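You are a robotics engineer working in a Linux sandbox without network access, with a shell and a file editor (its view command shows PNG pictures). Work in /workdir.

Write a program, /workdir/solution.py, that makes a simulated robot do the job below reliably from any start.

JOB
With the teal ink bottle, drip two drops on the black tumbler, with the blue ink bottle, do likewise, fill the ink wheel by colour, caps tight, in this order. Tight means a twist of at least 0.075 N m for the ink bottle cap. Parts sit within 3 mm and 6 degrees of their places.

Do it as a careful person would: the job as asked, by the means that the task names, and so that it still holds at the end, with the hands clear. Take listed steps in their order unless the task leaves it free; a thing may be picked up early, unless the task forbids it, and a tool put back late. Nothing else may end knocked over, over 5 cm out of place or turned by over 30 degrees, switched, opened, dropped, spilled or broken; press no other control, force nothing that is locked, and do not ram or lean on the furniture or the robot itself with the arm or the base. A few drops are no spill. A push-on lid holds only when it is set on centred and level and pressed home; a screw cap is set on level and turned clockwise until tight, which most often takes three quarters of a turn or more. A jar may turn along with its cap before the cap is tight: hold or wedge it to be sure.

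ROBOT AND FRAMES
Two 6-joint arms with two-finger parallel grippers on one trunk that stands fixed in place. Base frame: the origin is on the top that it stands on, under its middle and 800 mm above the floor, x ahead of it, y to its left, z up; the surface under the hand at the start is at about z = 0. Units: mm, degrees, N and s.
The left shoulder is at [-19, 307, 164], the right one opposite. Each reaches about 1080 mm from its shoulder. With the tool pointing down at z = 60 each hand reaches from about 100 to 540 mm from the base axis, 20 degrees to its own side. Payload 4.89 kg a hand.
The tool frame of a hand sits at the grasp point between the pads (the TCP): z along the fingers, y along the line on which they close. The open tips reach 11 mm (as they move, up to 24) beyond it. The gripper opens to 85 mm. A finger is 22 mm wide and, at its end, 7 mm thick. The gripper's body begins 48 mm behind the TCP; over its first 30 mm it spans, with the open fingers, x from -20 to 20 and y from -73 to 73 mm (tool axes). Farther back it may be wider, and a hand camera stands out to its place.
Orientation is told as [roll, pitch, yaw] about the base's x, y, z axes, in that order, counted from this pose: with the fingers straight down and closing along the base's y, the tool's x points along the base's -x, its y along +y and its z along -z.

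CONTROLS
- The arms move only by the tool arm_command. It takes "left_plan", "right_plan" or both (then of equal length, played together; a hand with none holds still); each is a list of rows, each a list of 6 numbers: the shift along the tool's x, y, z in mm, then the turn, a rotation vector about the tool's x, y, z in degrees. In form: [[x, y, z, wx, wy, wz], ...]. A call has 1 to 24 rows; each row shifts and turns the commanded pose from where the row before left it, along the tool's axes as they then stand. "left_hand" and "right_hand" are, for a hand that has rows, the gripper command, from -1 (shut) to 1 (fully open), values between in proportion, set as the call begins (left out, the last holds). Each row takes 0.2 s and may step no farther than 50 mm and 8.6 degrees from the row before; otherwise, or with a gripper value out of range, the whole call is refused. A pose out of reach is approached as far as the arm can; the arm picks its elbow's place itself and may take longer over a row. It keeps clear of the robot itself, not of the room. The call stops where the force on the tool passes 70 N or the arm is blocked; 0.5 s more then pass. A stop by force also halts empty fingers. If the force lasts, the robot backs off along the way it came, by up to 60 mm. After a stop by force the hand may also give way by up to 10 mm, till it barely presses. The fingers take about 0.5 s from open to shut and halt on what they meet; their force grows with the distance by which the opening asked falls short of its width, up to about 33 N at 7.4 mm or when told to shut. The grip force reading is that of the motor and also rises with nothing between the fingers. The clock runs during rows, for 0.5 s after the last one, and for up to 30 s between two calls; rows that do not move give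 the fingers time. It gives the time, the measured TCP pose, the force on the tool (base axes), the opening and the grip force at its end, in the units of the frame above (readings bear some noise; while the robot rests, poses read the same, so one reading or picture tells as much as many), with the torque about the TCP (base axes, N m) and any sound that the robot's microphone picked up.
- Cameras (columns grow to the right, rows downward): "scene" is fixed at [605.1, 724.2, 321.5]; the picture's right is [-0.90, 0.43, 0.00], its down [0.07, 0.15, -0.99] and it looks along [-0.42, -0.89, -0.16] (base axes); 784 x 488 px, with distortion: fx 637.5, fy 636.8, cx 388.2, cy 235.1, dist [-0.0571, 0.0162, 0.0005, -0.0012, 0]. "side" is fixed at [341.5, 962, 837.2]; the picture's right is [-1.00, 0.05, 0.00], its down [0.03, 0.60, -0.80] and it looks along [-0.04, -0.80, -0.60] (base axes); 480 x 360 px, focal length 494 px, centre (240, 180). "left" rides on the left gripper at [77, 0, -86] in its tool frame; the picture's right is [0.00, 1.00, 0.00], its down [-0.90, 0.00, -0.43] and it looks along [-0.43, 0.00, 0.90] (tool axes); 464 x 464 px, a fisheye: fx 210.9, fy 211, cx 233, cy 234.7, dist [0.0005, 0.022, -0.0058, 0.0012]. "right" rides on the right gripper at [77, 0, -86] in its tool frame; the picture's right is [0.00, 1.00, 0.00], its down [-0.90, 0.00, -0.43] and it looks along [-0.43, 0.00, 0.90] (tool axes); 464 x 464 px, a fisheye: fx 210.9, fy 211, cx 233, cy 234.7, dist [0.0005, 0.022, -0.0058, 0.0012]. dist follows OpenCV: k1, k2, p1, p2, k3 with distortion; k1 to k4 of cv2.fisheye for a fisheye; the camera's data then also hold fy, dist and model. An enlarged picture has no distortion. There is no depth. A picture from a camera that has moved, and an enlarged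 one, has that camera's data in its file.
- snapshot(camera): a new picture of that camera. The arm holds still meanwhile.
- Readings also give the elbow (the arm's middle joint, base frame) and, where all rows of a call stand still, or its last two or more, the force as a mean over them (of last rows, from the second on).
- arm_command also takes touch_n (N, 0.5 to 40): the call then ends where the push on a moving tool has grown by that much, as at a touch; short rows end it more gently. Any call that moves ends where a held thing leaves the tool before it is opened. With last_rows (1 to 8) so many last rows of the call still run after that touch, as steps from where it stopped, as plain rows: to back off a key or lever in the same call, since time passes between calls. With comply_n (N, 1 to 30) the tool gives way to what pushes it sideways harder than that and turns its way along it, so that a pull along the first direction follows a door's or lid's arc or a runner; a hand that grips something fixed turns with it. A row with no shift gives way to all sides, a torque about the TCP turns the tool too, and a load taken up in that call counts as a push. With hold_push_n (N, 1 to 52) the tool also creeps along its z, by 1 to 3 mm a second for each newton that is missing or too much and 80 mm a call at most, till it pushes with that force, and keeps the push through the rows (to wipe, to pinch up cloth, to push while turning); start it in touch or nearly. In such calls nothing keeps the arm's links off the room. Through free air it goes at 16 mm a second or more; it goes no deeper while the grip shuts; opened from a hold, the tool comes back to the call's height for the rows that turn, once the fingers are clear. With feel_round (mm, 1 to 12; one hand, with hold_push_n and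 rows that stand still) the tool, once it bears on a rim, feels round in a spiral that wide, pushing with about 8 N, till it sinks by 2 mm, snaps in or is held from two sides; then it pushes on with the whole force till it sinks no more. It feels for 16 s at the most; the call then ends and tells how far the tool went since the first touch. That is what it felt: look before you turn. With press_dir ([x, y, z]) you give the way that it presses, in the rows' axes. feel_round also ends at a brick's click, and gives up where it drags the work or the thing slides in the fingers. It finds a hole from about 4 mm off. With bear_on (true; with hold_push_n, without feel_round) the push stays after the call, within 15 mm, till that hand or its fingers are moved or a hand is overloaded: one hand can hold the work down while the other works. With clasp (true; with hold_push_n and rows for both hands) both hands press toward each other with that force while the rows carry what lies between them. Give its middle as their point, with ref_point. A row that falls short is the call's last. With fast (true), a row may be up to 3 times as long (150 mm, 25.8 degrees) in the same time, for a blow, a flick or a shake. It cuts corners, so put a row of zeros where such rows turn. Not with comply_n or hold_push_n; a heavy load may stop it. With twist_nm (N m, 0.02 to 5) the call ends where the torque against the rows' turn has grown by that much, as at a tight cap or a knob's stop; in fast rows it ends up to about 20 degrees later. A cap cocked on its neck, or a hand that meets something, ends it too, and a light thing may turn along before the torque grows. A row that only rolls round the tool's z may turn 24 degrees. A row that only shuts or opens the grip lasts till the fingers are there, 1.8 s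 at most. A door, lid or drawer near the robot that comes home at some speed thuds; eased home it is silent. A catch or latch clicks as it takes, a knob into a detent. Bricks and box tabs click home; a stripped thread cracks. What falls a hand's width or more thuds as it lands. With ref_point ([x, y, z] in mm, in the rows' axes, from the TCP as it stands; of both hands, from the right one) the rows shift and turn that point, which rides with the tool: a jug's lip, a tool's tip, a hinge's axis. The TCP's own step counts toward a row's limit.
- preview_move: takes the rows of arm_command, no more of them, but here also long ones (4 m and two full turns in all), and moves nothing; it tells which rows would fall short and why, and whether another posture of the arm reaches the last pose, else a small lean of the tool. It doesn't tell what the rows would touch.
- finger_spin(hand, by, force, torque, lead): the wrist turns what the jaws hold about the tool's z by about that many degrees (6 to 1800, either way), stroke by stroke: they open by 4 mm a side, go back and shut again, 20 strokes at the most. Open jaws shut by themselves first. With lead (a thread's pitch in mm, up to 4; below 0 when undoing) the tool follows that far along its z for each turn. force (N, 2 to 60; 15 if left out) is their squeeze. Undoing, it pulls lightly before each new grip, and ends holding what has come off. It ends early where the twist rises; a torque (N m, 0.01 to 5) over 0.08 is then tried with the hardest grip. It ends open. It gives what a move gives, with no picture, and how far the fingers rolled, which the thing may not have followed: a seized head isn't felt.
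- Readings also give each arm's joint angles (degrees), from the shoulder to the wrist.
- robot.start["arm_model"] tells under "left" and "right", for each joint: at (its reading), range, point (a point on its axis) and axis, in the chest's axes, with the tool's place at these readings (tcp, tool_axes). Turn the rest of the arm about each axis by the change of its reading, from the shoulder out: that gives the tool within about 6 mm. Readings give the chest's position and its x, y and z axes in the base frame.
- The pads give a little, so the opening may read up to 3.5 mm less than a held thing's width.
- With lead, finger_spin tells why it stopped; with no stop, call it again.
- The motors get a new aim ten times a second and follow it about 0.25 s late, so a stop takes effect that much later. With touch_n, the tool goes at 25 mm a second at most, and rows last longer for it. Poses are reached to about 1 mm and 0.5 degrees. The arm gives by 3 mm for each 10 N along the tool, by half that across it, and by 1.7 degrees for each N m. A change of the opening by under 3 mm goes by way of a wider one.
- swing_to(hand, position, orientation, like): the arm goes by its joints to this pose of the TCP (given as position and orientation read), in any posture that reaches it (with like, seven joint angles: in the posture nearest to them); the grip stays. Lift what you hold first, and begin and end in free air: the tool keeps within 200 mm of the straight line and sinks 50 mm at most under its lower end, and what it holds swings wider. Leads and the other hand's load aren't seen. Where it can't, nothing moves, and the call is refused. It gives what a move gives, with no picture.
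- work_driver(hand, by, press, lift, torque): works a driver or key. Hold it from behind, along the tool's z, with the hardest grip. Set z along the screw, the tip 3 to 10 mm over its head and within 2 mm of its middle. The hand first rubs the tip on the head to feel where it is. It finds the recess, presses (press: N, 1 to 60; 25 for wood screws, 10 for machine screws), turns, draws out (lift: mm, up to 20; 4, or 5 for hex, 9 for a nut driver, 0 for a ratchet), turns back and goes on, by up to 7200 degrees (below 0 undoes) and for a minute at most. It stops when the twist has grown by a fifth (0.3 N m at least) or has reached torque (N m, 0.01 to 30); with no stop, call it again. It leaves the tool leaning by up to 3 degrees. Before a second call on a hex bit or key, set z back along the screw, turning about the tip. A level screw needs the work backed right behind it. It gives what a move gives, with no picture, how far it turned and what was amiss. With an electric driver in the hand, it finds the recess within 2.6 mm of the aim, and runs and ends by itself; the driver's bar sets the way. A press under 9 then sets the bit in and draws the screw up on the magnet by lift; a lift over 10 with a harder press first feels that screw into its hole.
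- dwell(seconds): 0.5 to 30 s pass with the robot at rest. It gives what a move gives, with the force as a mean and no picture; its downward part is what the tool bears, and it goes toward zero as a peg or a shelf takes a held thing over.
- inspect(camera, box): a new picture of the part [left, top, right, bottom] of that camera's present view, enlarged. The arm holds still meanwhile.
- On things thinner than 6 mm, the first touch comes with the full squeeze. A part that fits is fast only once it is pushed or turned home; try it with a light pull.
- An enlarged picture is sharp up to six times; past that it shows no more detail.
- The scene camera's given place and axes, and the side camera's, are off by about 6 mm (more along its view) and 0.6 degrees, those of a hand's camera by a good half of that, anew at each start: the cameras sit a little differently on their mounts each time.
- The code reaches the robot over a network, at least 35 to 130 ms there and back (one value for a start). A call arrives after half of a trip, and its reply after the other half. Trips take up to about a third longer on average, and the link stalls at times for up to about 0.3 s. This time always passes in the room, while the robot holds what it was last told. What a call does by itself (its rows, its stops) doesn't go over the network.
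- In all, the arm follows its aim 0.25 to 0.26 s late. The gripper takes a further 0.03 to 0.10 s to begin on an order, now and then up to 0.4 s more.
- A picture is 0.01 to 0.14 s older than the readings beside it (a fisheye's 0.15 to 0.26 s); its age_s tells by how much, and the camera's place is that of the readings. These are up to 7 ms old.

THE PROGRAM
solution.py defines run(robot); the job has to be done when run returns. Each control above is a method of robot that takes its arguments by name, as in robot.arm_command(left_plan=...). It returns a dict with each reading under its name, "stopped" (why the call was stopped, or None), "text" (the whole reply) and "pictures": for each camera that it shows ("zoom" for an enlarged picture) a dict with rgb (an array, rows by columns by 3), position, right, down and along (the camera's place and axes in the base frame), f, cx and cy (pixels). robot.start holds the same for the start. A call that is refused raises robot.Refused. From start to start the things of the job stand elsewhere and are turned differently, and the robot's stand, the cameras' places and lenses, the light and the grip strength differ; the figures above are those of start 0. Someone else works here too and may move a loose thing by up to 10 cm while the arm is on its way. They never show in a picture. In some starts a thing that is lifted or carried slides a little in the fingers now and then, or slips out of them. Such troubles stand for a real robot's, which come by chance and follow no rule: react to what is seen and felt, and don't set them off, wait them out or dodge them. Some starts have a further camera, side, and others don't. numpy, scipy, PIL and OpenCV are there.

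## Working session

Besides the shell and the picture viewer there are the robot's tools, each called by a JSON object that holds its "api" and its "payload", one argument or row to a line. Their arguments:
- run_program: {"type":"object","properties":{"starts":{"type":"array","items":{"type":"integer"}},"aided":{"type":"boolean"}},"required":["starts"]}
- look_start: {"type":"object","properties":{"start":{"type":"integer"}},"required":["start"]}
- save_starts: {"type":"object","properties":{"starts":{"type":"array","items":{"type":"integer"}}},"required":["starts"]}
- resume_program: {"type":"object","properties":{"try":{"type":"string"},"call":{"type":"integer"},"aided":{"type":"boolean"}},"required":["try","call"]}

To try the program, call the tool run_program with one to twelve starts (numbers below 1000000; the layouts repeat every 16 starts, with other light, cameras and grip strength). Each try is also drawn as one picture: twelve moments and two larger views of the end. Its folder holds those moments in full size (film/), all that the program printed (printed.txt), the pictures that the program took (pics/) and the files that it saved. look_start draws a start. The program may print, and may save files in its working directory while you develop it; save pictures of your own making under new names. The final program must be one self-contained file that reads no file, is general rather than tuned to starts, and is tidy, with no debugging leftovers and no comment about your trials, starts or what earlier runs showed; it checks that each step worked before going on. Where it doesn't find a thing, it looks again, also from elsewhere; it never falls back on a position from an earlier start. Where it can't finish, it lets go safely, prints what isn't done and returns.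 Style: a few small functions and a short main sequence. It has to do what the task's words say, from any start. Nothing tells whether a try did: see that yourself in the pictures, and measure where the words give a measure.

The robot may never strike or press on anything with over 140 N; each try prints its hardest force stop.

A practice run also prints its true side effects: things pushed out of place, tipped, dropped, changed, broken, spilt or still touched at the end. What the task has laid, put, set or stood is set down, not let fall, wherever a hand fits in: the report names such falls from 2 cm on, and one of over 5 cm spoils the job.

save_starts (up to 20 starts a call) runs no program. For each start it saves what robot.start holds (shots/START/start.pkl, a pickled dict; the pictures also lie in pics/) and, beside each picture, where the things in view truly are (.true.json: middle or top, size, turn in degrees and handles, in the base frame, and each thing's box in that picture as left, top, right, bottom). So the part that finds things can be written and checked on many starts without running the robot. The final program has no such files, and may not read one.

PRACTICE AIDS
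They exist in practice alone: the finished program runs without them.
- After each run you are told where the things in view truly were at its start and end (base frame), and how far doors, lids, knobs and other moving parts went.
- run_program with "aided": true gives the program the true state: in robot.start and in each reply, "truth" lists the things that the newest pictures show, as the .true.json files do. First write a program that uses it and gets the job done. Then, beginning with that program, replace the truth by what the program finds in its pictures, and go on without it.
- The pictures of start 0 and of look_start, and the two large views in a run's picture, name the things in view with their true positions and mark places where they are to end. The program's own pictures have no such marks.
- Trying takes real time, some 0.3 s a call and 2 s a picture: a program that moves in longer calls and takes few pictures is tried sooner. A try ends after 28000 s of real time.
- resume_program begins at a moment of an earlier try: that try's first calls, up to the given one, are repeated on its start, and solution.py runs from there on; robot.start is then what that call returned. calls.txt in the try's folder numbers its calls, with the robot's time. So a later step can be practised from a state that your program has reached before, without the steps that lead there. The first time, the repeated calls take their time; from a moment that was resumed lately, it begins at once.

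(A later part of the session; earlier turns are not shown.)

View /workdir/view/a.png

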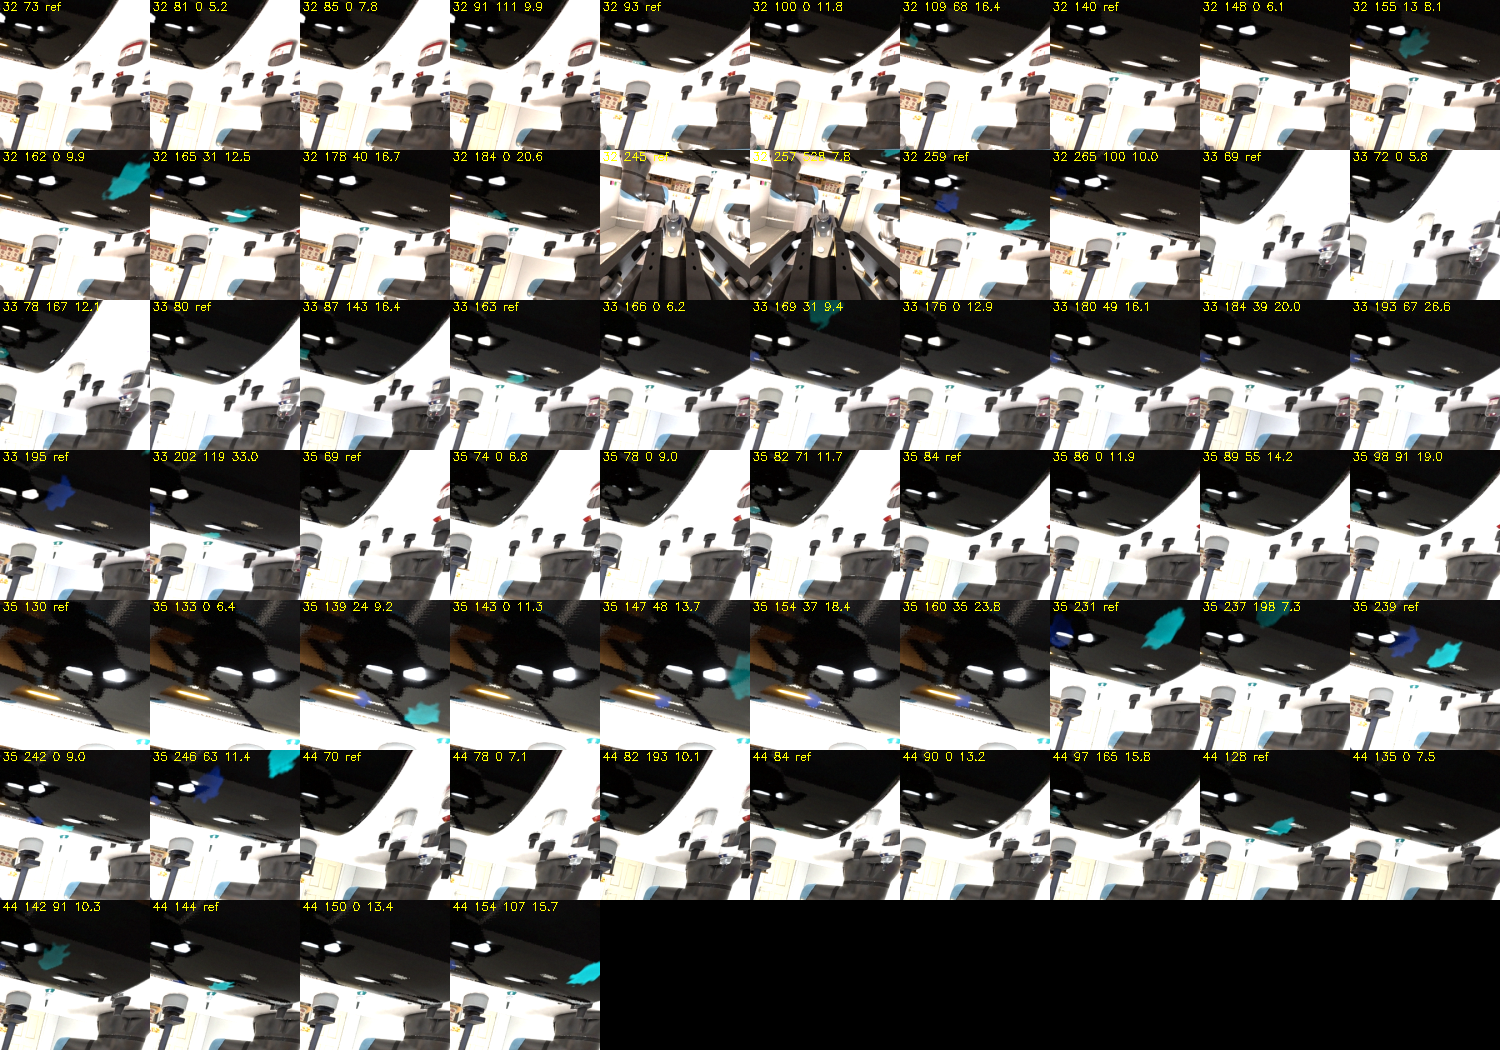

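```bash
cd /workdir && wc -l src/*.py dev/*.py && cat src/a_head.py src/b_vision.py
```

```text
  137 src/a_head.py
  273 src/b_vision.py
  136 src/c_hand.py
  110 src/d_bench.py
  101 src/e_handling.py
  151 src/f_job.py
    2 dev/bright.py
   49 dev/cal.py
   48 dev/cal2.py
   17 dev/cam.py
    1 dev/cams2.py
   28 dev/e20.py
   18 dev/e21.py
   30 dev/e22.py
   53 dev/e23.py
   16 dev/e24.py
   15 dev/e25.py
   37 dev/kin.py
   80 dev/lib0.py
   16 dev/mont.py
   24 dev/off.py
   19 dev/show.py
   12 dev/summ.py
    9 dev/summ2.py
    7 dev/t1.py
   10 dev/t10.py
   16 dev/t11.py
   38 dev/t2.py
   34 dev/t3.py
   27 dev/t4.py
   27 dev/t5.py
   22 dev/t6.py
   20 dev/t7.py
   25 dev/t8.py
   12 dev/t9.py
   62 dev/vis.py
   23 dev/wrap.py
 1705 total
"""Drip teal and blue ink on the tumbler, fill the ink wheel by colour and screw the caps tight.

The left arm does the work and its hand camera does the looking; the right arm is folded away.
Units are mm, degrees, N and s, in the base frame.
"""
from dataclasses import dataclass, replace
from functools import partial

import cv2
import numpy as np
from numpy.linalg import norm
from scipy import ndimage
from scipy.optimize import least_squares, linear_sum_assignment
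from scipy.spatial.transform import Rotation

UP = np.array([0.0, 0.0, 1.0])
STILL = [0.0] * 6

HUES = dict(red=358, orange=19, gold=37, yellow=47, green=120, teal=180, blue=226, purple=266,
            pink=333)
SHADES = [*HUES, "white"]
COLOURS = [shade for shade in SHADES if shade != "gold"]  # those that have a well
INKS, DROPS = ("teal", "blue"), 2

# Things are stacks of cones: (height, radius, height, radius, grey level).
CAP_SEAT = 56
CAP = [(0, 10.6, 13.5, 10.6, 95), (13.5, 6.4, 33.7, 4.9, 55), (34, 3.9, 34, 3.9, 95)]
BODY = [(0, 14.2, 43, 14.2, 230), (43, 14.2, 54, 9, 230), (2, 13.5, 26, 13.5, 170),
        (26, 13.5, 26, 13.5, 120)]
SHAPES = {
    "cap": CAP,
    "capped": BODY + [(a + CAP_SEAT, ra, b + CAP_SEAT, rb, grey) for a, ra, b, rb, grey in CAP],
    "open": BODY + [(54, 8.5, 65, 7.3, 250), (68, 2.8, 78, 2.6, 60), (78, 2.6, 86, 1.6, 60)],
}
GRIP_HEIGHT = {"cap": 26, "capped": 79, "open": 79}  # of the tool, in a grasp from above
TUMBLER_RADIUS = 37.5
WHEEL_RADIUS, WELL_CIRCLE, WELL_RIM, WELL_FLOOR = 76, 57, 26, 12

# The hand as balls (x, y, z, radius) in its tool frame: fingers, body, wrist and camera.
HAND = np.array([(0, side * y, z, radius) for side in (-1, 1)
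                 for y, z, radius in ((20, 8, 11), (26, -18, 15), (40, -45, 18), (45, -70, 20))]
                + [(0, 0, 0, 18), (0, 0, -110, 42), (0, 0, -175, 45), (0, 0, -242, 60),
                   (77, 0, -86, 28)])
CAMERA_OFFSET = 77
AISLE = -20  # the yaw at which a low hand fits between the tumbler and the wheel
CARRY = 190  # at this height of the tool a held bottle clears the others
YAWS = np.arange(-200, 91, 10)  # what the left wrist allows all over the table
STATIONS = [((300, 120, 260), 0), ((260, -110, 230), 0), ((260, -330, 230), 30),
            ((370, -320, 230), -180), ((370, -100, 230), -180), ((370, 120, 260), -180)]


class Trouble(Exception):
    """A step went wrong; it may be tried again after a new look at the table."""


@dataclass(eq=False)
class Thing:
    """A bottle or a loose cap: the middle of its underside and the direction of its axis."""
    shape: str
    foot: np.ndarray
    axis: np.ndarray
    colour: str = None
    doubt: float = 0  # how far the hue seen is from that of the colour

    @property
    def radius(self):
        return SHAPES[self.shape][0][1]

    @property
    def length(self):
        return SHAPES[self.shape][-1][2]

    @property
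    def stands(self):
        return self.axis[2] > 0.5

    @property
    def balls(self):
        return np.array([[*self.at(height), radius] for part in SHAPES[self.shape]
                         for height, radius in (part[:2], part[2:4])])

    def at(self, height):
        return self.foot + height * self.axis

    def overlaps(self, other):
        return apart(self.balls[:, None], other.balls).min() < 20


# ---------------------------------------------------------------- geometry

def heading(degrees):
    angle = np.radians(degrees)
    return np.stack([np.cos(angle), np.sin(angle), 0 * angle], -1)


def bearing(vector):
    return np.degrees(np.arctan2(vector[1], vector[0]))


def wrap(degrees):
    return (degrees + 180) % 360 - 180


def level(point, z):
    return np.array([point[0], point[1], z], float)


def apart(a, b):
    """Distance seen from above."""
    return norm(np.subtract(a, b)[..., :2], axis=-1)


def tool_axes(orientation, roll=0):
    """The tool's axes as columns, for an orientation as read and a further roll about its z."""
    turn = Rotation.from_euler("xyz", orientation, degrees=True)
    return (turn * Rotation.from_euler("YZ", [180, roll], degrees=True)).as_matrix()


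def posed(angles):
    yaw, tilt, roll = angles
    return tool_axes([0, tilt, yaw], roll)


def grid(centre, half, step):
    """A level square of points; rows run along x and columns along y."""
    n = round(half / step)
    x, y = np.mgrid[-n:n + 1, -n:n + 1] * step
    return np.dstack([x, y, 0 * x]) + centre


def rows_through(poses):
    """The rows of arm_command that lead through a list of (position, axes)."""
    return [[*map(float, a.T @ (q - p)),
             *map(float, Rotation.from_matrix(a.T @ b).as_rotvec(degrees=True))]
            for (p, a), (q, b) in zip(poses, poses[1:])]


# ---------------------------------------------------------------- pictures

class View:
    """A picture of the hand camera, whose pose is corrected by the error of its mount."""

    def __init__(self, picture, mount):
        axes = np.array([picture["right"], picture["down"], picture["along"]], float).T
        self.picture = picture
        self.eye = picture["position"] + axes @ mount[:3]
        self.axes = axes @ Rotation.from_rotvec(mount[3:], degrees=True).as_matrix()

    def pixel(self, points):
        lens = self.picture
        x, y, z = np.moveaxis((points - self.eye) @ self.axes, -1, 0)
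        scale = 1 / np.maximum(z, 1e-3)
        if lens.get("model") == "fisheye":
            off_axis = np.hypot(x, y) + 1e-9
            angle = np.arctan2(off_axis, z)
            scale = angle * np.polyval([*lens["dist"][::-1], 1], angle ** 2) / off_axis
        return np.stack([lens["cx"] + lens["f"] * x * scale,
                         lens["cy"] + lens.get("fy", lens["f"]) * y * scale], -1)

    def colours(self, points):
        """What is seen at a two-dimensional array of points; the table is about (1, 1, 1)."""
        where = (self.pixel(points) - 0.5).astype(np.float32)
        return cv2.remap(self.picture["rgb"], where, None, cv2.INTER_LINEAR,
                         borderMode=cv2.BORDER_REPLICATE)

    def cast(self, points, z):
        """Where the lines of sight through the points meet the height z."""
        rays = points - self.eye
        return self.eye + rays * (z - self.eye[2]) / rays[..., 2:]


def balanced(picture):
    """The picture with its colours divided by that of its bright, grey parts."""
    rgb = np.asarray(picture["rgb"], np.float32)
    grey = rgb.min(2)
    table = np.median(rgb[grey >= 0.7 * np.percentile(grey, 90)], 0)
    return dict(picture, rgb=rgb / np.maximum(table, 1))


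def edges(image, faint, blur=0.7):
    """Gradients of about unit length, and shorter where they are faint."""
    slope = np.dstack(np.gradient(cv2.GaussianBlur(image.astype(np.float32), (0, 0), blur)))
    return slope / np.sqrt((slope ** 2).sum(2, keepdims=True) + faint ** 2)


def agreement(seen, drawn):
    """For each shift of the drawn edges, the share of them that is seen."""
    return cv2.matchTemplate(seen, drawn, cv2.TM_CCORR) / norm(drawn, axis=2).sum()


def peak(scores, step):
    """The best of a square of scores, and its shift from the middle."""
    inner = scores[1:-1, 1:-1]
    i, j = np.add(np.unravel_index(inner.argmax(), inner.shape), 1)
    fine = [np.clip((c - a) / (4 * b - 2 * a - 2 * c + 1e-9), -1, 1)
            for a, b, c in (scores[i - 1:i + 2, j], scores[i, j - 1:j + 2])]
    return float(scores[i, j]), level((np.add([i, j], fine) - len(scores) // 2) * step, 0)


def best(scored):
    return max(scored, key=lambda entry: entry[0])


def shades(rgb):
    """For each pixel its hue and the name of its shade ("" if it is dark or dull)."""
    hue, saturation, value = np.moveaxis(cv2.cvtColor(rgb, cv2.COLOR_RGB2HSV), -1, 0)
    nearest = np.take(SHADES, abs(wrap(hue[..., None] - list(HUES.values()))).argmin(-1))
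    white = np.where((saturation < 0.15) & (value > 0.75), "white", "")
    return hue, np.where((saturation > 0.33) & (saturation * value > 0.1), nearest, white)


# ---------------------------------------------------------------- bottles and caps in pictures

def likeness(view, thing, reach, step):
    """How well the thing's outline fits the view, for each shift of it within reach."""
    across = np.cross(thing.axis, [1, 0, 0] if thing.stands else UP)
    rim = heading(np.arange(0, 360, 12))[:, :2] @ [across, np.cross(thing.axis, across)]
    parts = SHAPES[thing.shape]
    outlines = [view.cast(np.r_[thing.at(a) + ra * rim, thing.at(b) + rb * rim],
                          thing.at(thing.length - 15)[2]) for a, ra, b, rb, _ in parts]
    low, high = np.min(outlines, (0, 1)), np.max(outlines, (0, 1))
    middle, n = (low + high) / 2, int((high - low).max() / 2 / step) + 5
    sketch = np.full((2 * n + 1, 2 * n + 1), 255, np.uint8)
    for outline, part in zip(outlines, parts):
        corners = np.int32(((outline - middle)[:, 1::-1] / step + n) * 16 + 0.5)
        cv2.fillConvexPoly(sketch, cv2.convexHull(corners), part[4], cv2.LINE_AA, 4)
    seen = view.colours(grid(middle, (n + round(reach / step)) * step, step)).mean(2)
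    return agreement(edges(seen, 0.055 if step < 1 else 0.03), edges(np.log(np.float32(sketch)), 0.8))


def fit_thing(views, thing, reach, step, turns=(0,)):
    """The score and the pose of the best fit near a guess; a lying thing is also turned."""
    fits = []
    for turn in turns:
        axis = UP if thing.stands else heading(bearing(thing.axis) + turn)
        foot = thing.at(thing.length / 2) - axis * thing.length / 2
        guess = Thing(thing.shape, foot, axis, thing.colour)
        score, shift = peak(np.mean([likeness(v, guess, reach, step) for v in views], 0), step)
        guess.foot = foot + shift
        fits.append((score, guess))
    return best(fits)


def nearest_views(views, point):
    return sorted(views, key=lambda view: apart(view.eye, point))[:4]


def standing_guesses(views):
    """(score, thing) for whatever on the table looks like a standing bottle or cap."""
    xs, ys, half, step = range(90, 600, 60), range(-510, 200, 60), 30, 1.25

    def tile(shape, foot):
        return np.mean([likeness(view, Thing(shape, foot, UP), half, step)[:-1, :-1]
                        for view in nearest_views(views, foot)], 0)

    guesses = []
    for shape in SHAPES:
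        scores = np.block([[tile(shape, level((x, y), 0)) for y in ys] for x in xs])
        for cell in np.argwhere((scores == ndimage.maximum_filter(scores, 25)) & (scores > 0.2)):
            foot = level(cell * step + [xs[0] - half, ys[0] - half], 0)
            guesses.append((scores[tuple(cell)], Thing(shape, foot, UP)))
    return guesses


def merit(guess):
    """By how much a guess beats the scores that clutter gets."""
    score, thing = guess
    if thing.shape == "cap":
        return score - (0.58 if thing.stands else 0.65)
    return score - (0.42 if thing.stands else 0.53)


def distinct(guesses):
    kept = []
    for guess in sorted(guesses, key=merit, reverse=True):
        if not any(guess[1].overlaps(thing) for _, thing in kept):
            kept.append(guess)
    return kept


def find_things(views, wheel):
    """The bottles and caps on the table; what is no good standing thing may be a lying one."""
    guesses = distinct(guess for guess in standing_guesses(views)
                       if apart(guess[1].foot, wheel) > WHEEL_RADIUS)
    for _, hint in [guess for guess in guesses if merit(guess) < 0.05][:8]:
        for shape in SHAPES:
            lying = Thing(shape, hint.foot, heading(0))
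            lying.foot = level(lying.at(-lying.length / 2), lying.radius)
            guesses.append(fit_thing(nearest_views(views, hint.foot), lying, lying.length / 2,
                                     1.25, range(0, 360, 15)))
    for g in distinct(guesses)[:15]: log("guess", merit(g), g[1].shape, g[1].foot, g[1].axis)  #DEV
    return [guess[1] for guess in distinct(guesses) if merit(guess) > 0]


def ink_colour(view, bottle):
    """The colour of a bottle seen from straight above, and how far its hue is from that."""
    if bottle.stands:  # the ink and the stained shoulder show round the cap
        radii = np.arange(11.8, 13.1, 0.3)[:, None, None]
        points = bottle.at(50) + radii * heading(np.arange(0, 360, 3))
    else:
        along, across = np.mgrid[1:54:0.5, -13:13.1:0.5][..., None]
        points = bottle.at(along) + across * np.cross(bottle.axis, UP)
    hues, names = shades(view.colours(points))
    share, colour = max((np.mean(names == name), name) for name in HUES)
    if share < 0.015:
        return "white", 0
    return colour, abs(np.median(wrap(hues[names == colour] - HUES[colour])))


# ---------------------------------------------------------------- wheel and tumbler in pictures

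def rim_centres(pose):
    """The middles of the wells' rims, for a wheel at (x, y, turn)."""
    turns = pose[2] + np.arange(len(COLOURS)) * 360 / len(COLOURS)
    return level(pose, WELL_RIM) + WELL_CIRCLE * heading(turns)


def rim_edges(view, centre, half, step):
    chroma = np.ptp(view.colours(grid(level(centre, WELL_RIM), half, step)), axis=2)
    return edges(np.log(chroma + 0.17), 0.05 + 0.05 * step, 1.2)


def rim_sketch(centres, half, step):
    radius = apart(grid(0, half, step)[:, :, None], centres).min(2)
    outer, inner = (np.clip((edge - radius) / step + 0.5, 0, 1) for edge in (18.6, 16))
    return edges(outer - 0.4 * inner, 5)


def rough_wheel(views, near, reach):
    """The score and the pose (x, y, turn) of the wheel, in the view that shows it best."""
    sketches = {turn: rim_sketch(rim_centres([0, 0, turn]), 81, 1.5) for turn in range(0, 40, 2)}
    fits = []
    for view in views:
        seen = rim_edges(view, near, 81 + reach, 1.5)
        for turn, sketch in sketches.items():
            score, shift = peak(agreement(seen, sketch), 1.5)
            fits.append((score, level(near + shift, turn)))
    return best(fits)


def seen_rims(view, pose, reach):
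    """Where each rim is seen, and a weight that is zero for a hidden one."""
    sketch, centres = rim_sketch(np.zeros((1, 3)), 21, 0.3), rim_centres(pose)
    scores, shifts = zip(*(peak(agreement(rim_edges(view, centre, 21 + reach, 0.3), sketch), 0.3)
                           for centre in centres))
    return centres + shifts, np.clip(np.array(scores) - 0.25, 0, None) * 2


def exact_wheel(view, rough):
    rims, weights = seen_rims(view, rough, 3)
    if np.count_nonzero(weights) < 3:
        raise Trouble("too little of the wheel is in sight")
    return least_squares(lambda pose: ((rim_centres(pose) - rims).T * weights).ravel(), rough,
                         loss="soft_l1", f_scale=0.1).x


def rim_colours(view, pose):
    """The share of each well's rim (rows) that has each of COLOURS (columns)."""
    points = rim_centres(pose)[:, None] + 17.2 * heading(np.arange(0, 360, 5))
    return (shades(view.colours(points))[1][..., None] == COLOURS).mean(1)


def fit_mount(views, pose):
    """The camera's error on its mount and the wheel's pose that make all views agree."""
    sights = []
    for view in views:
        rims, weights = seen_rims(view, level(rough_wheel([view], pose, 30)[1], pose[2]), 6)
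        sights.append((view.picture, (rims - view.eye) @ view.axes, weights))

    def misses(x):
        errors = [x[3:6] * 0.2]
        for picture, rays, weights in sights:
            view = View(picture, x[:6])
            rims = view.cast(view.eye + rays @ view.axes.T, WELL_RIM)
            errors.append(((rims - rim_centres(x[6:])).T[:2] * weights).ravel())
        return np.concatenate(errors)

    fit = least_squares(misses, np.r_[np.zeros(6), pose], loss="soft_l1", f_scale=0.2)
    log("mount", fit.x, fit.fun.std(), [w.sum() for *_, w in sights])  #DEV
    if fit.fun.std() > 0.4 or min(np.count_nonzero(weights) for *_, weights in sights) < 6:
        raise Trouble("the views of the wheel do not agree")
    return fit.x[:6], fit.x[6:]


def find_tumbler(views):
    """The two ends of the tumbler's axis: where the views agree on the widest dark bar."""
    bars = []
    for z in range(56, 140, 4):
        layer = grid([350, 50, z], 400, 2)[100:-100]
        dark = np.sort([view.colours(layer).min(2) for view in views], 0)[-2] < 0.35
        dark = ndimage.binary_opening(ndimage.binary_closing(dark, iterations=3), iterations=8)
        labels, count = ndimage.label(dark)
        for patch in (layer[labels == i + 1] for i in range(count)):
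            spread, axes = np.linalg.eigh(np.cov(patch.T))
            width, length = np.sqrt(12 * spread[1:])
            if abs(width / 2 - TUMBLER_RADIUS) < 8 and 170 < length < 260:
                bars.append((len(patch), patch.mean(0) + np.outer([-1, 1], length / 2 * axes[:, 2])))
    if not bars:
        raise Trouble("the tumbler is not in sight")
    return best(bars)[1]




def inked(view, top):
    """Which points of the tumbler's surface, round a point on its top, show teal or blue."""
    points = grid(0, 30, 0.5)[:, 30:-30]
    points[..., 2] = np.sqrt(TUMBLER_RADIUS ** 2 - points[..., 0] ** 2) - TUMBLER_RADIUS
    red, _, blue = np.moveaxis(cv2.GaussianBlur(view.colours(top + points), (0, 0), 1.5), -1, 0)
    return blue > 1.7 * red + 0.04
```

```bash
cd /workdir && cat src/c_hand.py src/d_bench.py
```

```text
# ---------------------------------------------------------------- the arms

class Hand:
    """The left hand and its camera. A pose is a position and the angles (yaw, tilt, roll)."""

    def __init__(self, robot):
        self.robot, self.reading = robot, robot.start
        self.angles = np.array([robot.start["left_orientation"][2], 0.0, 0.0])
        self.held, self.held_width = None, 0  # the held thing is told in the tool frame
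        self.mount = np.zeros(6)
        self.lens = robot.start["pictures"]["left"]
        self.lens_pose = self.position, self.axes

    @property
    def position(self):
        return np.array(self.reading["left_position"], float)

    @property
    def axes(self):
        return tool_axes(self.reading["left_orientation"])

    @property
    def width(self):
        return self.reading["left_width"]

    @property
    def squeeze(self):
        return self.reading["left_grip_force"]

    def play(self, rows, width=None, **options):
        """Run rows; tell whether a touch or twist that was asked for ended them."""
        if width is not None:
            options["left_hand"] = float(np.clip(width / 42.5 - 1, -1, 1))
        for first in range(0, len(rows), 24):
            self.reading = self.robot.arm_command(left_plan=rows[first:first + 24], **options)
            stop = self.reading["stopped"]
            if stop and "asked" not in stop and "feel_round" not in options:
                raise Trouble(stop)
            if self.held and self.width < self.held_width - 3:
                raise Trouble("a thing has slipped in the fingers")
            if stop:
                return True
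        return False

    def move(self, *legs, stride=45, **options):
        """Go through legs of (position, angles) in straight lines, resting at each corner."""
        poses, angles = [(self.position, self.axes)], self.angles
        for goal, goal_angles in legs:
            start, turn = poses[-1][0], np.subtract(goal_angles, angles)
            turn_rows = abs(turn).sum() / 7.5
            count = int(max(norm(goal - start) / stride, turn_rows)) + 1
            for share in [*np.arange(1, count + 1) / count, 1]:
                poses.append((start + share * (goal - start), posed(angles + share * turn)))
            angles = angles + turn
        self.angles = angles
        return self.play(rows_through(poses), **options)

    def travel(self, goal, angles, height=CARRY, **options):
        """Rise to a safe height, cross over and come down to the goal."""
        legs = [(level(goal, max(height, goal[2])), angles)]
        if self.position[2] < height - 3:
            legs.insert(0, (level(self.position, height), self.angles))
        if goal[2] < height:
            legs.append((goal, angles))
        self.move(*legs, **options)

    def shift(self, goal, stride=25, **options):
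        """Go straight to the goal without turning."""
        count = int(norm(goal - self.position) / stride) + 2
        poses = [(point, self.axes) for point in np.linspace(self.position, goal, count)]
        return self.play(rows_through(poses) + [STILL], **options)

    def settle(self, goal):
        for _ in range(2):
            if apart(goal, self.position) > 0.7 or abs(goal[2] - self.position[2]) > 3:
                self.shift(goal)

    def sink(self, z, force=3):
        """Go straight down; tell whether something was touched on the way."""
        return self.shift(level(self.position, z), stride=5, touch_n=force)

    def rise(self, z=CARRY):
        if self.position[2] < z - 3:
            self.shift(level(self.position, z))

    def grip(self, width):
        self.play([STILL], width)

    def hold(self, thing):
        """Note how a thing lies in the fingers, which have centred it between them."""
        foot = (thing.foot - self.position) @ self.axes * [1, 0, 1]
        self.held, self.held_width = replace(thing, foot=foot, axis=thing.axis @ self.axes), self.width

    def release(self, play=7):
        self.held = None
        self.grip(self.width + play)

    def glance(self):
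        picture = self.robot.snapshot(camera="left")["pictures"]["left"]
        return View(balanced(picture), self.mount)

    def look(self, point, half):
        """An enlarged picture of what lies within half mm of the point."""
        position, axes = self.lens_pose
        lens = View(self.lens, self.mount)
        point = position + axes @ self.axes.T @ (point - self.position)
        size = half * self.lens["f"] / norm(point - lens.eye)
        middle = np.clip(lens.pixel(point), size, len(self.lens["rgb"]) - size)
        box = [int(edge) for edge in (*(middle - size), *(middle + size))]
        picture = self.robot.inspect(camera="left", box=box)["pictures"]["zoom"]
        return View(balanced(picture), self.mount)


def right_pose(start, joints):
    """The right tool's position and axes for these joint angles, in the chest's axes."""
    model = start["arm_model"]["right"]
    position, axes = np.array(model["tcp"], float), np.array(model["tool_axes"], float).T
    for j in reversed(range(len(joints))):
        turn = Rotation.from_rotvec(np.multiply(model["axis"][j], joints[j] - model["at"][j]),
                                    degrees=True).as_matrix()
        position, axes = turn @ (position - model["point"][j]) + model["point"][j], turn @ axes
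    return position, axes


def park_right_arm(robot):
    """Fold the right arm away; its shoulder turns off the table before its upper arm moves."""
    joints = [np.array(robot.dwell(seconds=0.5)["right_joint angles"], float)]
    turned = [max(joints[0][0], 0), *joints[0][1:]]
    for goal in (turned, [10, -40, 0, 70, 30, 90, 0], [60, -45, 0, 70, 25, 90, 0]):
        joints += list(np.linspace(joints[-1], goal, int(abs(goal - joints[-1]).max() / 3) + 2)[1:])
    rows = rows_through([right_pose(robot.start, angles) for angles in joints])
    for first in range(0, len(rows), 24):
        if robot.arm_command(right_plan=rows[first:first + 24])["stopped"]:
            raise Trouble("the right arm was stopped")




# ---------------------------------------------------------------- the table

class Bench:
    """What is known of the table, and of the work done on it."""

    def __init__(self, start):
        bases = [start["arm_model"][side]["point"][0] for side in ("left", "right")]
        self.fixtures = [[0, 0, 1000, 45], [30, 0, 60, 50]] + [[x, y, 160, 80] for x, y, _ in bases]
        self.things, self.seated, self.drops, self.tight = [], {}, [], set()
        self.wheel = self.wells = self.tumbler = None

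    def bottle(self, colour):
        bottles = [thing for thing in self.things if thing.colour == colour]
        if not bottles:
            raise Trouble(f"the {colour} bottle is not in sight")
        return min(bottles, key=lambda bottle: bottle.doubt)

    def well(self, colour):
        return level(rim_centres(self.wheel)[self.wells[COLOURS.index(colour)]], WELL_FLOOR)

    def room(self, position, angles, but=None):
        """The least gap between the hand and anything under or beside it; 10 mm is ample."""
        parts = position + HAND[:, :3] @ posed(angles).T
        others = [thing.balls for thing in [*self.things, *self.seated.values()] if thing is not but]
        balls = np.vstack([self.fixtures, [[x, y, 8, 19] for x, y, _ in rim_centres(self.wheel)],
                           *others])
        above = np.clip(parts[:, 2:] - balls[:, 2], 0, None)
        gaps = np.hypot(apart(parts[:, None], balls[:, :3]), above) - HAND[:, 3:] - balls[:, 3]
        return min(gaps.min(), 10)

    def roomy_angles(self, position, near, yaws=YAWS, but=None):
        """Angles for a hand that points down: with most room, and near to a given yaw."""
        choice = [(yaw, 0, 0) for yaw in sorted(yaws, key=lambda yaw: abs(yaw - near))]
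        return max(choice, key=lambda angles: self.room(position, angles, but))

    def free_spot(self, *grasps):
        """A place on the bare table with room for each grasp (offset, angles)."""
        middle = level(self.tumbler[0], 0) + [-165, -35, 0]
        spots = sorted(grid(middle + [30, 0, 0], 90, 10).reshape(-1, 3), key=partial(apart, middle))
        return max(spots, key=lambda spot: min(self.room(spot + offset, angles)
                                               for offset, angles in grasps))


def hover(hand, point, yaw):
    """Bring the camera straight above the point."""
    hand.travel(level(point, CARRY + 10) + CAMERA_OFFSET * heading(yaw), (yaw, 0, 0))


def calibrate(hand, bench):
    """Learn how the camera sits on the hand by looking at the wheel from all sides."""
    views = []
    for yaw, offset in ((-180, (0, 60, 160)), (-90, (-60, 0, 240)), (0, (0, 60, 160)),
                        (90, (-60, 0, 160))):
        hand.travel(level(bench.wheel, 0) + offset, (yaw, 0, 0), 160 if views else CARRY)
        views.append(hand.look(level(bench.wheel, WELL_RIM), 95))
    hand.mount, bench.wheel = fit_mount(views, bench.wheel)
    shares = rim_colours(View(views[-1].picture, hand.mount), bench.wheel)
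    bench.wells = linear_sum_assignment(shares.T, maximize=True)[1]


def locate_wheel(hand, bench):
    """Find the wheel's pose anew from above, and return that view."""
    hover(hand, bench.wheel, hand.angles[0])
    view = hand.look(level(bench.wheel, WELL_RIM), 105)
    score, rough = rough_wheel([view], bench.wheel, 24)
    if score < 0.15:
        raise Trouble("the wheel is not where it was")
    pose = exact_wheel(view, rough)
    shares = rim_colours(view, pose)
    notches = np.argmax([np.roll(shares, -n, 0)[bench.wells].trace() for n in range(len(shares))])
    bench.wheel = pose + [0, 0, notches * 360 / len(shares)]
    log("wheel", score, bench.wheel, seen_rims(view, pose, 3)[1])  #DEV
    return view


def read_colours(hand, bench, known):
    """Look down on each bottle, but for those that still stand where they were known to."""
    for thing in sorted(bench.things, key=lambda thing: -thing.foot[1]):
        twins = [old for old in known if old.shape == thing.shape and old.colour
                 and norm(old.balls - thing.balls, axis=1).max() < 6]
        if twins:
            thing.colour, thing.doubt = twins[0].colour, twins[0].doubt
        elif thing.shape != "cap":
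            hover(hand, thing.at(40), 70)
            view = hand.look(thing.at(45), 30 if thing.stands else 65)
            score, seen = fit_thing([view], thing, 6, 0.4, [0] if thing.stands else range(-10, 11, 2))
            thing.colour, thing.doubt = ink_colour(view, seen)
            log("colour", thing.foot, score, seen.foot, thing.colour, thing.doubt)  #DEV


def survey(hand, bench):
    """Look the whole table over from two sides."""
    views = []
    for position, yaw in STATIONS:
        hand.travel(np.array(position), (yaw, 0, 0), width=85)
        views.append(hand.glance())
    score, bench.wheel = rough_wheel(views, np.array([350, -150, 0]), 350)
    log("survey wheel", score, bench.wheel)  #DEV
    if score < 0.15:
        raise Trouble("the wheel is not in sight")
    if bench.tumbler is None:
        calibrate(hand, bench)
        views = [View(view.picture, hand.mount) for view in views]
        near, far = bench.tumbler = sorted(find_tumbler(views), key=partial(apart, bench.wheel))
        bench.fixtures += [[*point, TUMBLER_RADIUS] for point in np.linspace(near, far, 10)[1:]]
        log("tumbler", near, far)  #DEV
    known, bench.things = bench.things, find_things(views, bench.wheel)
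    read_colours(hand, bench, known)
```

```bash
cd /workdir && cat src/e_handling.py src/f_job.py; cat dev/build.sh dev/wrap.py dev/show.py dev/off.py
```

```text
# ---------------------------------------------------------------- taking and setting down

def locate(hand, thing, angles, opening):
    """Go near the thing and find it anew."""
    middle = thing.at(thing.length / 2)
    hand.travel(level(middle - 90 * posed(angles)[:, 2], 135), angles, width=opening)
    view = hand.look(middle, 55 if thing.stands else 70)
    score, seen = fit_thing([view], thing, 12, 0.4, [0] if thing.stands else range(-16, 17, 2))
    log("locate", thing.shape, thing.colour, score, thing.foot, seen.foot, seen.axis)  #DEV
    if score < 0.38:
        raise Trouble("a thing is not where it was")
    thing.foot, thing.axis = seen.foot, seen.axis


def straddle(hand, thing, grasp):
    """Lower the open fingers on both sides of the thing."""
    top = thing.at(thing.length)[2] + (0 if thing.stands else thing.radius)
    hand.settle(level(grasp, top + 28))
    if hand.sink(grasp[2], 5) and hand.position[2] > grasp[2] + 4:
        raise Trouble("something is in the way of the fingers")


def lift(hand, bench, thing):
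    if hand.width < 13 or hand.squeeze < 2:
        raise Trouble("the fingers have missed")
    hand.hold(thing)
    bench.things.remove(thing)
    hand.rise()


def take(hand, bench, thing, grasp):
    straddle(hand, thing, grasp)
    hand.grip(0)
    lift(hand, bench, thing)


def pick(hand, bench, thing):
    """Lift a thing by its top, standing it up first if it lies."""
    if not thing.stands:
        thing = stand_up(hand, bench, thing)
    height = GRIP_HEIGHT[thing.shape]
    locate(hand, thing, bench.roomy_angles(thing.at(height), hand.angles[0], but=thing), 35)
    take(hand, bench, thing, thing.at(height))


def lower(hand, foot, angles, margin):
    """Lower the held thing's foot on a point till it touches; tell how far above that it is."""
    goal = foot - posed(angles) @ hand.held.foot
    hand.travel(goal + margin * UP, angles)
    hand.settle(goal + margin * UP)
    if not hand.sink(goal[2] - 7):
        raise Trouble("the held thing has touched nothing")
    return hand.position[2] - goal[2]


def set_down(hand, bench, foot, angles, margin=22):
    """Set the held thing on the table and return it."""
    lower(hand, foot, angles, margin)
    thing = replace(hand.held, foot=foot, axis=hand.axes @ hand.held.axis)
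    thing.axis = UP if thing.stands else heading(bearing(thing.axis))
    bench.things.append(thing)
    hand.release(16)
    hand.rise(135)
    return thing


def stand_up(hand, bench, thing):
    """Lay a lying thing where there is room, take it with a leaning hand and swing it upright."""
    along = 22 if thing.shape == "cap" else 35
    middle = 7 if thing.shape == "cap" else 28
    yaws = [yaw for yaw in bearing(thing.axis) + np.array([-360, -180, 0, 180])
            if YAWS[0] <= yaw <= YAWS[-1]]
    yaw = bench.roomy_angles(level(thing.at(middle), 26), 0, yaws, but=thing)[0]
    locate(hand, thing, (yaw, 0, 0), 44)
    yaw += wrap(2 * (bearing(thing.axis) - yaw)) / 2
    hand.move((level(thing.at(middle), 120), (yaw, 0, 0)))
    take(hand, bench, thing, level(thing.at(middle), 26))

    lay = (AISLE if hand.held.axis[0] > 0 else AISLE - 180, 0, 0)
    leaning, upright = (AISLE, -30, 0), (AISLE, 60, 0)
    spot = bench.free_spot((26 * UP, lay), (26 * UP, leaning), (along * UP, upright))
    thing = set_down(hand, bench, level(spot + along * heading(AISLE), thing.radius), lay)
    locate(hand, thing, (AISLE, 0, 0), 44)
    hand.move((level(thing.at(along), 135), (bearing(-thing.axis), *leaning[1:])))
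    take(hand, bench, thing, level(thing.at(along), 26))
    return set_down(hand, bench, spot, upright)


def let_go(hand, bench):
    """Free the hand safely, whatever it was doing."""
    if hand.angles[2]:
        hand.move((hand.position + 30 * UP, (*hand.angles[:2], 0)))
    if hand.held and hand.width > 4:
        hand.held_width = 0
        angles = (AISLE, *hand.angles[1:])
        hand.rise(CARRY + 30)
        set_down(hand, bench, bench.free_spot((-posed(angles) @ hand.held.foot, angles)), angles, 45)
    hand.release()
    hand.rise()


# ---------------------------------------------------------------- the steps of the job

def hold_gently(hand):
    """Close on a bottle's body hard enough to lift it and no harder; return the opening asked."""
    opening = 26
    for _ in range(6):
        hand.grip(opening)
        if 3.2 < hand.squeeze < 6.2:
            return opening
        opening += (hand.squeeze - 4.7) / 7
        hand.grip(34)
    raise Trouble("the fingers find no gentle hold")


def squeeze_drop(hand, top, opening):
    """Squeeze little by little till a new blot shows under the nozzle; return the opening asked."""
    before, squeeze = ndimage.binary_dilation(inked(hand.look(top, 40), top), iterations=2), hand.squeeze
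    for opening in np.arange(opening - 0.2, 16, -0.2):
        hand.play([STILL] * 2, opening)
        if hand.squeeze > squeeze + 1:
            squeeze = hand.squeeze
            new = inked(hand.look(top, 40), top) & ~before
            log("blot", new.sum(), squeeze)  #DEV
            if new.sum() > 60:
                return opening
    raise Trouble("no drop has come")


def drip(hand, bench, ink):
    """Take the bottle out of the crowd, hold it from the side and turn it over the tumbler."""
    side, reach = (AISLE, 70, 0), level(5 * heading(AISLE), 32)
    pick(hand, bench, bench.bottle(ink))
    bottle = set_down(hand, bench, bench.free_spot((reach, side)), (AISLE, 0, 0))
    locate(hand, bottle, side, 46)
    straddle(hand, bottle, bottle.foot + reach)
    opening = hold_gently(hand)
    lift(hand, bench, bottle)

    near, far = bench.tumbler
    yaw = bearing(far - near) - 90
    upright, over = (yaw, 70, 0), (yaw, 70, 168)
    while bench.drops.count(ink) < DROPS:
        top = near + (50 + 30 * len(bench.drops)) * heading(yaw + 90) + TUMBLER_RADIUS * UP
        goal = top + level(11 * heading(yaw), 55) - posed(over) @ hand.held.at(bottle.length)
        if not hand.angles[2]:
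            hand.travel(goal + 30 * UP, upright)
        hand.move((goal, over), (goal, over), stride=20)
        opening = squeeze_drop(hand, top, opening)
        bench.drops.append(ink)
    hand.move((hand.position + 30 * UP, upright))
    hand.glance()  #DEV
    set_down(hand, bench, bench.free_spot((reach, side)), side)


def seat(hand, bench, colour):
    """Stand a bottle in the well of its colour."""
    pick(hand, bench, bench.bottle(colour))
    locate_wheel(hand, bench)
    well = bench.well(colour)
    angles = bench.roomy_angles(well + GRIP_HEIGHT["capped"] * UP, hand.angles[0])
    short = lower(hand, well, angles, 32)
    floor = hand.position[2] - short
    log("seat", colour, short)  #DEV
    if short > 3:
        hand.play([STILL] * 2, hold_push_n=8, feel_round=4)
    if hand.position[2] > floor + 9:
        raise Trouble(f"the {colour} bottle does not go into its well")
    bench.seated[colour] = replace(hand.held, foot=well, axis=UP)
    hand.release()


def set_cap(hand, bench, colour):
    """Set a loose cap on a bottle in the wheel and start its thread."""
    caps = [thing for thing in bench.things if thing.shape == "cap"]
    if not caps:
        raise Trouble("no loose cap is in sight")
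    pick(hand, bench, max(caps, key=lambda cap: (cap.stands, cap.foot[1])))
    locate_wheel(hand, bench)
    short = lower(hand, bench.well(colour) + CAP_SEAT * UP, (YAWS[-1], 0, 0), 42)
    home = hand.position[2] - short
    log("cap", colour, short)  #DEV
    hand.play([STILL] * 2, hold_push_n=8, feel_round=3)
    log("cap", colour, hand.position[2] - home)  #DEV
    if hand.position[2] > home + 6:
        raise Trouble("the cap does not go on its neck")
    hand.held, bench.seated[colour].shape = None, "capped"
    turn(hand, 230, hold_push_n=10)
    hand.release()
    hand.rise(level(hand.position, 0)[2] + 108)


def turn(hand, degrees, **options):
    """Turn clockwise about the tool's axis; tell whether the twist asked for was met."""
    met = hand.play([STILL] * 4 + [[0, 0, 0, 0, 0, degrees / 20]] * 20, **options)
    yaw = hand.angles[0] - degrees / 2
    hand.angles = np.array([yaw + wrap(hand.reading["left_orientation"][2] - yaw), 0, 0])
    return met


def tighten(hand, bench, colour):
    """Bear down on the cap's collar, so that the bottle cannot turn along, and twist the cap."""
    locate_wheel(hand, bench)
    well = bench.well(colour)
    for _ in range(4):
        hand.travel(level(well, 112), (YAWS[-1], 0, 0), 112 if hand.position[2] < 120 else 150, width=24)
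        hand.settle(level(well, 112))
        hand.grip(15)
        hand.sink(98)
        hand.grip(0)
        hand.play([STILL] * 4, hold_push_n=40, bear_on=True)
        met = turn(hand, 160, hold_push_n=40, twist_nm=0.13)
        log("tight", colour, met, hand.position[2])  #DEV
        hand.shift(hand.position + 3 * UP, width=24)
        if met:
            bench.tight.add(colour)
            return
    raise Trouble(f"the cap of the {colour} bottle does not get tight")


def work(hand, bench):
    """Do what is left of the job."""
    survey(hand, bench)
    for ink in INKS:
        if bench.drops.count(ink) < DROPS:
            drip(hand, bench, ink)
    bottles = [bench.bottle(colour) for colour in COLOURS if colour not in bench.seated]
    for bottle in sorted(bottles, key=lambda bottle: (not bottle.stands, -bottle.foot[1])):
        seat(hand, bench, bottle.colour)
    for colour in [colour for colour in COLOURS if bench.seated[colour].shape == "open"]:
        set_cap(hand, bench, colour)
    for colour in COLOURS:
        if colour not in bench.tight:
            tighten(hand, bench, colour)
    locate_wheel(hand, bench)


def run(robot):
    robot = Spy(robot)  #DEV
    hand, bench = Hand(robot), Bench(robot.start)
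    hand.travel(np.array([400, 0, 300]), (0, 0, 0), 300)
    park_right_arm(robot)
    for _ in range(3):
        try:
            work(hand, bench)
            return
        except (Trouble, robot.Refused) as trouble:
            print(trouble)
            log("TROUBLE", trouble)  #DEV
            let_go(hand, bench)
#!/bin/bash
cd /workdir
if [ "$1" = final ]; then cat src/*.py | grep -v '#DEV' > solution.py; else cat src/*.py dev/wrap.py "$@" > solution.py; fi
python3 -c "import ast;ast.parse(open('/workdir/solution.py').read())"; date

# ---- DEV
import pickle, base64, json, time as _time
np.set_printoptions(suppress=True, linewidth=220, precision=2)
_LOG = []
def log(*a):
    with open('log.txt', 'a') as f:
        print(*[round(float(x), 2) if isinstance(x, (float, np.floating)) else np.array(x) if isinstance(x, list) and x and isinstance(x[0], (float, np.floating)) else x for x in a], file=f)
class Spy:
    def __init__(s, r, n=0): s.r = r; s.start = r.start; s.Refused = r.Refused; s.n = n; s.truth = {}; s.note(r.start)
    def note(s, o):
        if 'truth' in o:
            with open('truth.jsonl', 'a') as f: print(json.dumps([s.n, o['truth']]), file=f)
            s.truth = o['truth']
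    def __getattr__(s, name):
        def call(**k):
            o = getattr(s.r, name)(**k); s.n += 1; s.note(o)
            k = {a: len(b) if a.endswith('plan') else round((b + 1) * 42.5, 1) if a.endswith('_hand') else b for a, b in k.items()}
            if 'left_position' in o:
                log('  #%d' % s.n, name[:5], ' '.join('%s=%s' % (a.replace('left_', ''), b) for a, b in k.items()), 't', o['time_s'], o['left_position'], o['left_orientation'], 'F', o['left_force'], 'M', o['left_moment'][2], 'w', o['left_width'], 'g', o['left_grip_force'], 'q7', o['left_joint angles'][6], 'STOP ' + str(o['stopped'])[:150] if o['stopped'] else '', {a: b for a, b in o.items() if not a.startswith(('left', 'right', 'chest', 'stopped')) and a not in ('text', 'pictures', 'truth', 'time_s', 'arm_model')} or '')
            else: log('  #%d' % s.n, name)
            return o
        return call
import sys,json,re,glob
# show.py run from to [name regex]: log lines with truth of named things
d=glob.glob('/workdir/runs/'+sys.argv[1])[0]; a,b=int(sys.argv[2]),int(sys.argv[3]); pat=sys.argv[4] if len(sys.argv)>4 else None
T={}
try: T=dict(json.loads(l) for l in open(d+'/truth.jsonl'))
except Exception: pass
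n=0
for l in open(d+'/log.txt'):
    m=re.match(r'  #(\d+)',l)
    if m: n=int(m[1])
    if a<=n<=b and not l.startswith('guess'):
        l=re.sub(r'\s+',' ',l).replace('[ ','[').replace(' ]',']').replace('arm_c ','').replace('stopped in row','r').replace('(left hand): the','')
        l=re.sub(r' q7 \S+','',l)
        if 'STOP' in l: l=l[:l.index('STOP')+(110 if 'feel' in l else 24)]
        x=''
        if m and pat and ' t ' in l:
            p=[float(v) for v in re.search(r' t \S+ \[(.*?)\]',l)[1].split()]
            x=[(*map(int,t['centre']),int(t['yaw']),t['tilt']) for t in T.get(n,[]) if re.search(pat,t['name']) and (t['name']!='ink bottle cap' or abs(t['centre'][0]-p[0])+abs(t['centre'][1]-p[1])<16)]
        print(l.strip(),str(x).replace(' ','') if x else '')
import sys,glob,re,json,time
sys.path.insert(0,'/workdir/dev')
from cam import load
exec(''.join(open(f).read() for f in sorted(glob.glob('/workdir/src/*.py'))))
np.set_printoptions(suppress=True,linewidth=200,precision=2)
def log(*a): print(*[round(float(x), 2) if isinstance(x, (float, np.floating)) else x for x in a])
def mount_of(d):
    try: return np.load(d+'/mount.npy')[:6]
    except Exception: return np.array(re.findall(r'mount \[(.*?)\]',open(d+'/log.txt').read())[-1].split(),float)[:6]
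def views_of(d,kind): return [View(dict(balanced(load(f)),name=f),mount_of(d)) for f in sorted(glob.glob(d+'/pics/*%s.png'%kind)) if '/000_' not in f]
def looks(d):
    "for each inspect call: (call, file, following log line, truth, last pose line)"
    files=sorted(glob.glob(d+'/pics/*zoom.png'),key=lambda f:int(f.split('/')[-1].split('_')[0]))
    L=open(d+'/log.txt').read().split('\n')
    try: T=dict(json.loads(l) for l in open(d+'/truth.jsonl'))
    except Exception: T={}
    out=[];pose=''
    for i,l in enumerate(L):
        m=re.match(r'  #(\d+) inspect',l)
        if m: out.append((int(m[1]),files[len(out)] if len(out)<len(files) else None,L[i+1],T.get(int(m[1]),[]),pose))
        elif ' t ' in l and l.startswith('  #'): pose=l
    return out
def vecs(l): return [np.array(v.split(),float) for v in re.findall(r'\[([-\d. e]*?)\]',l)]
def view_of(d,f): return View(balanced(load(f)),mount_of(d))
```

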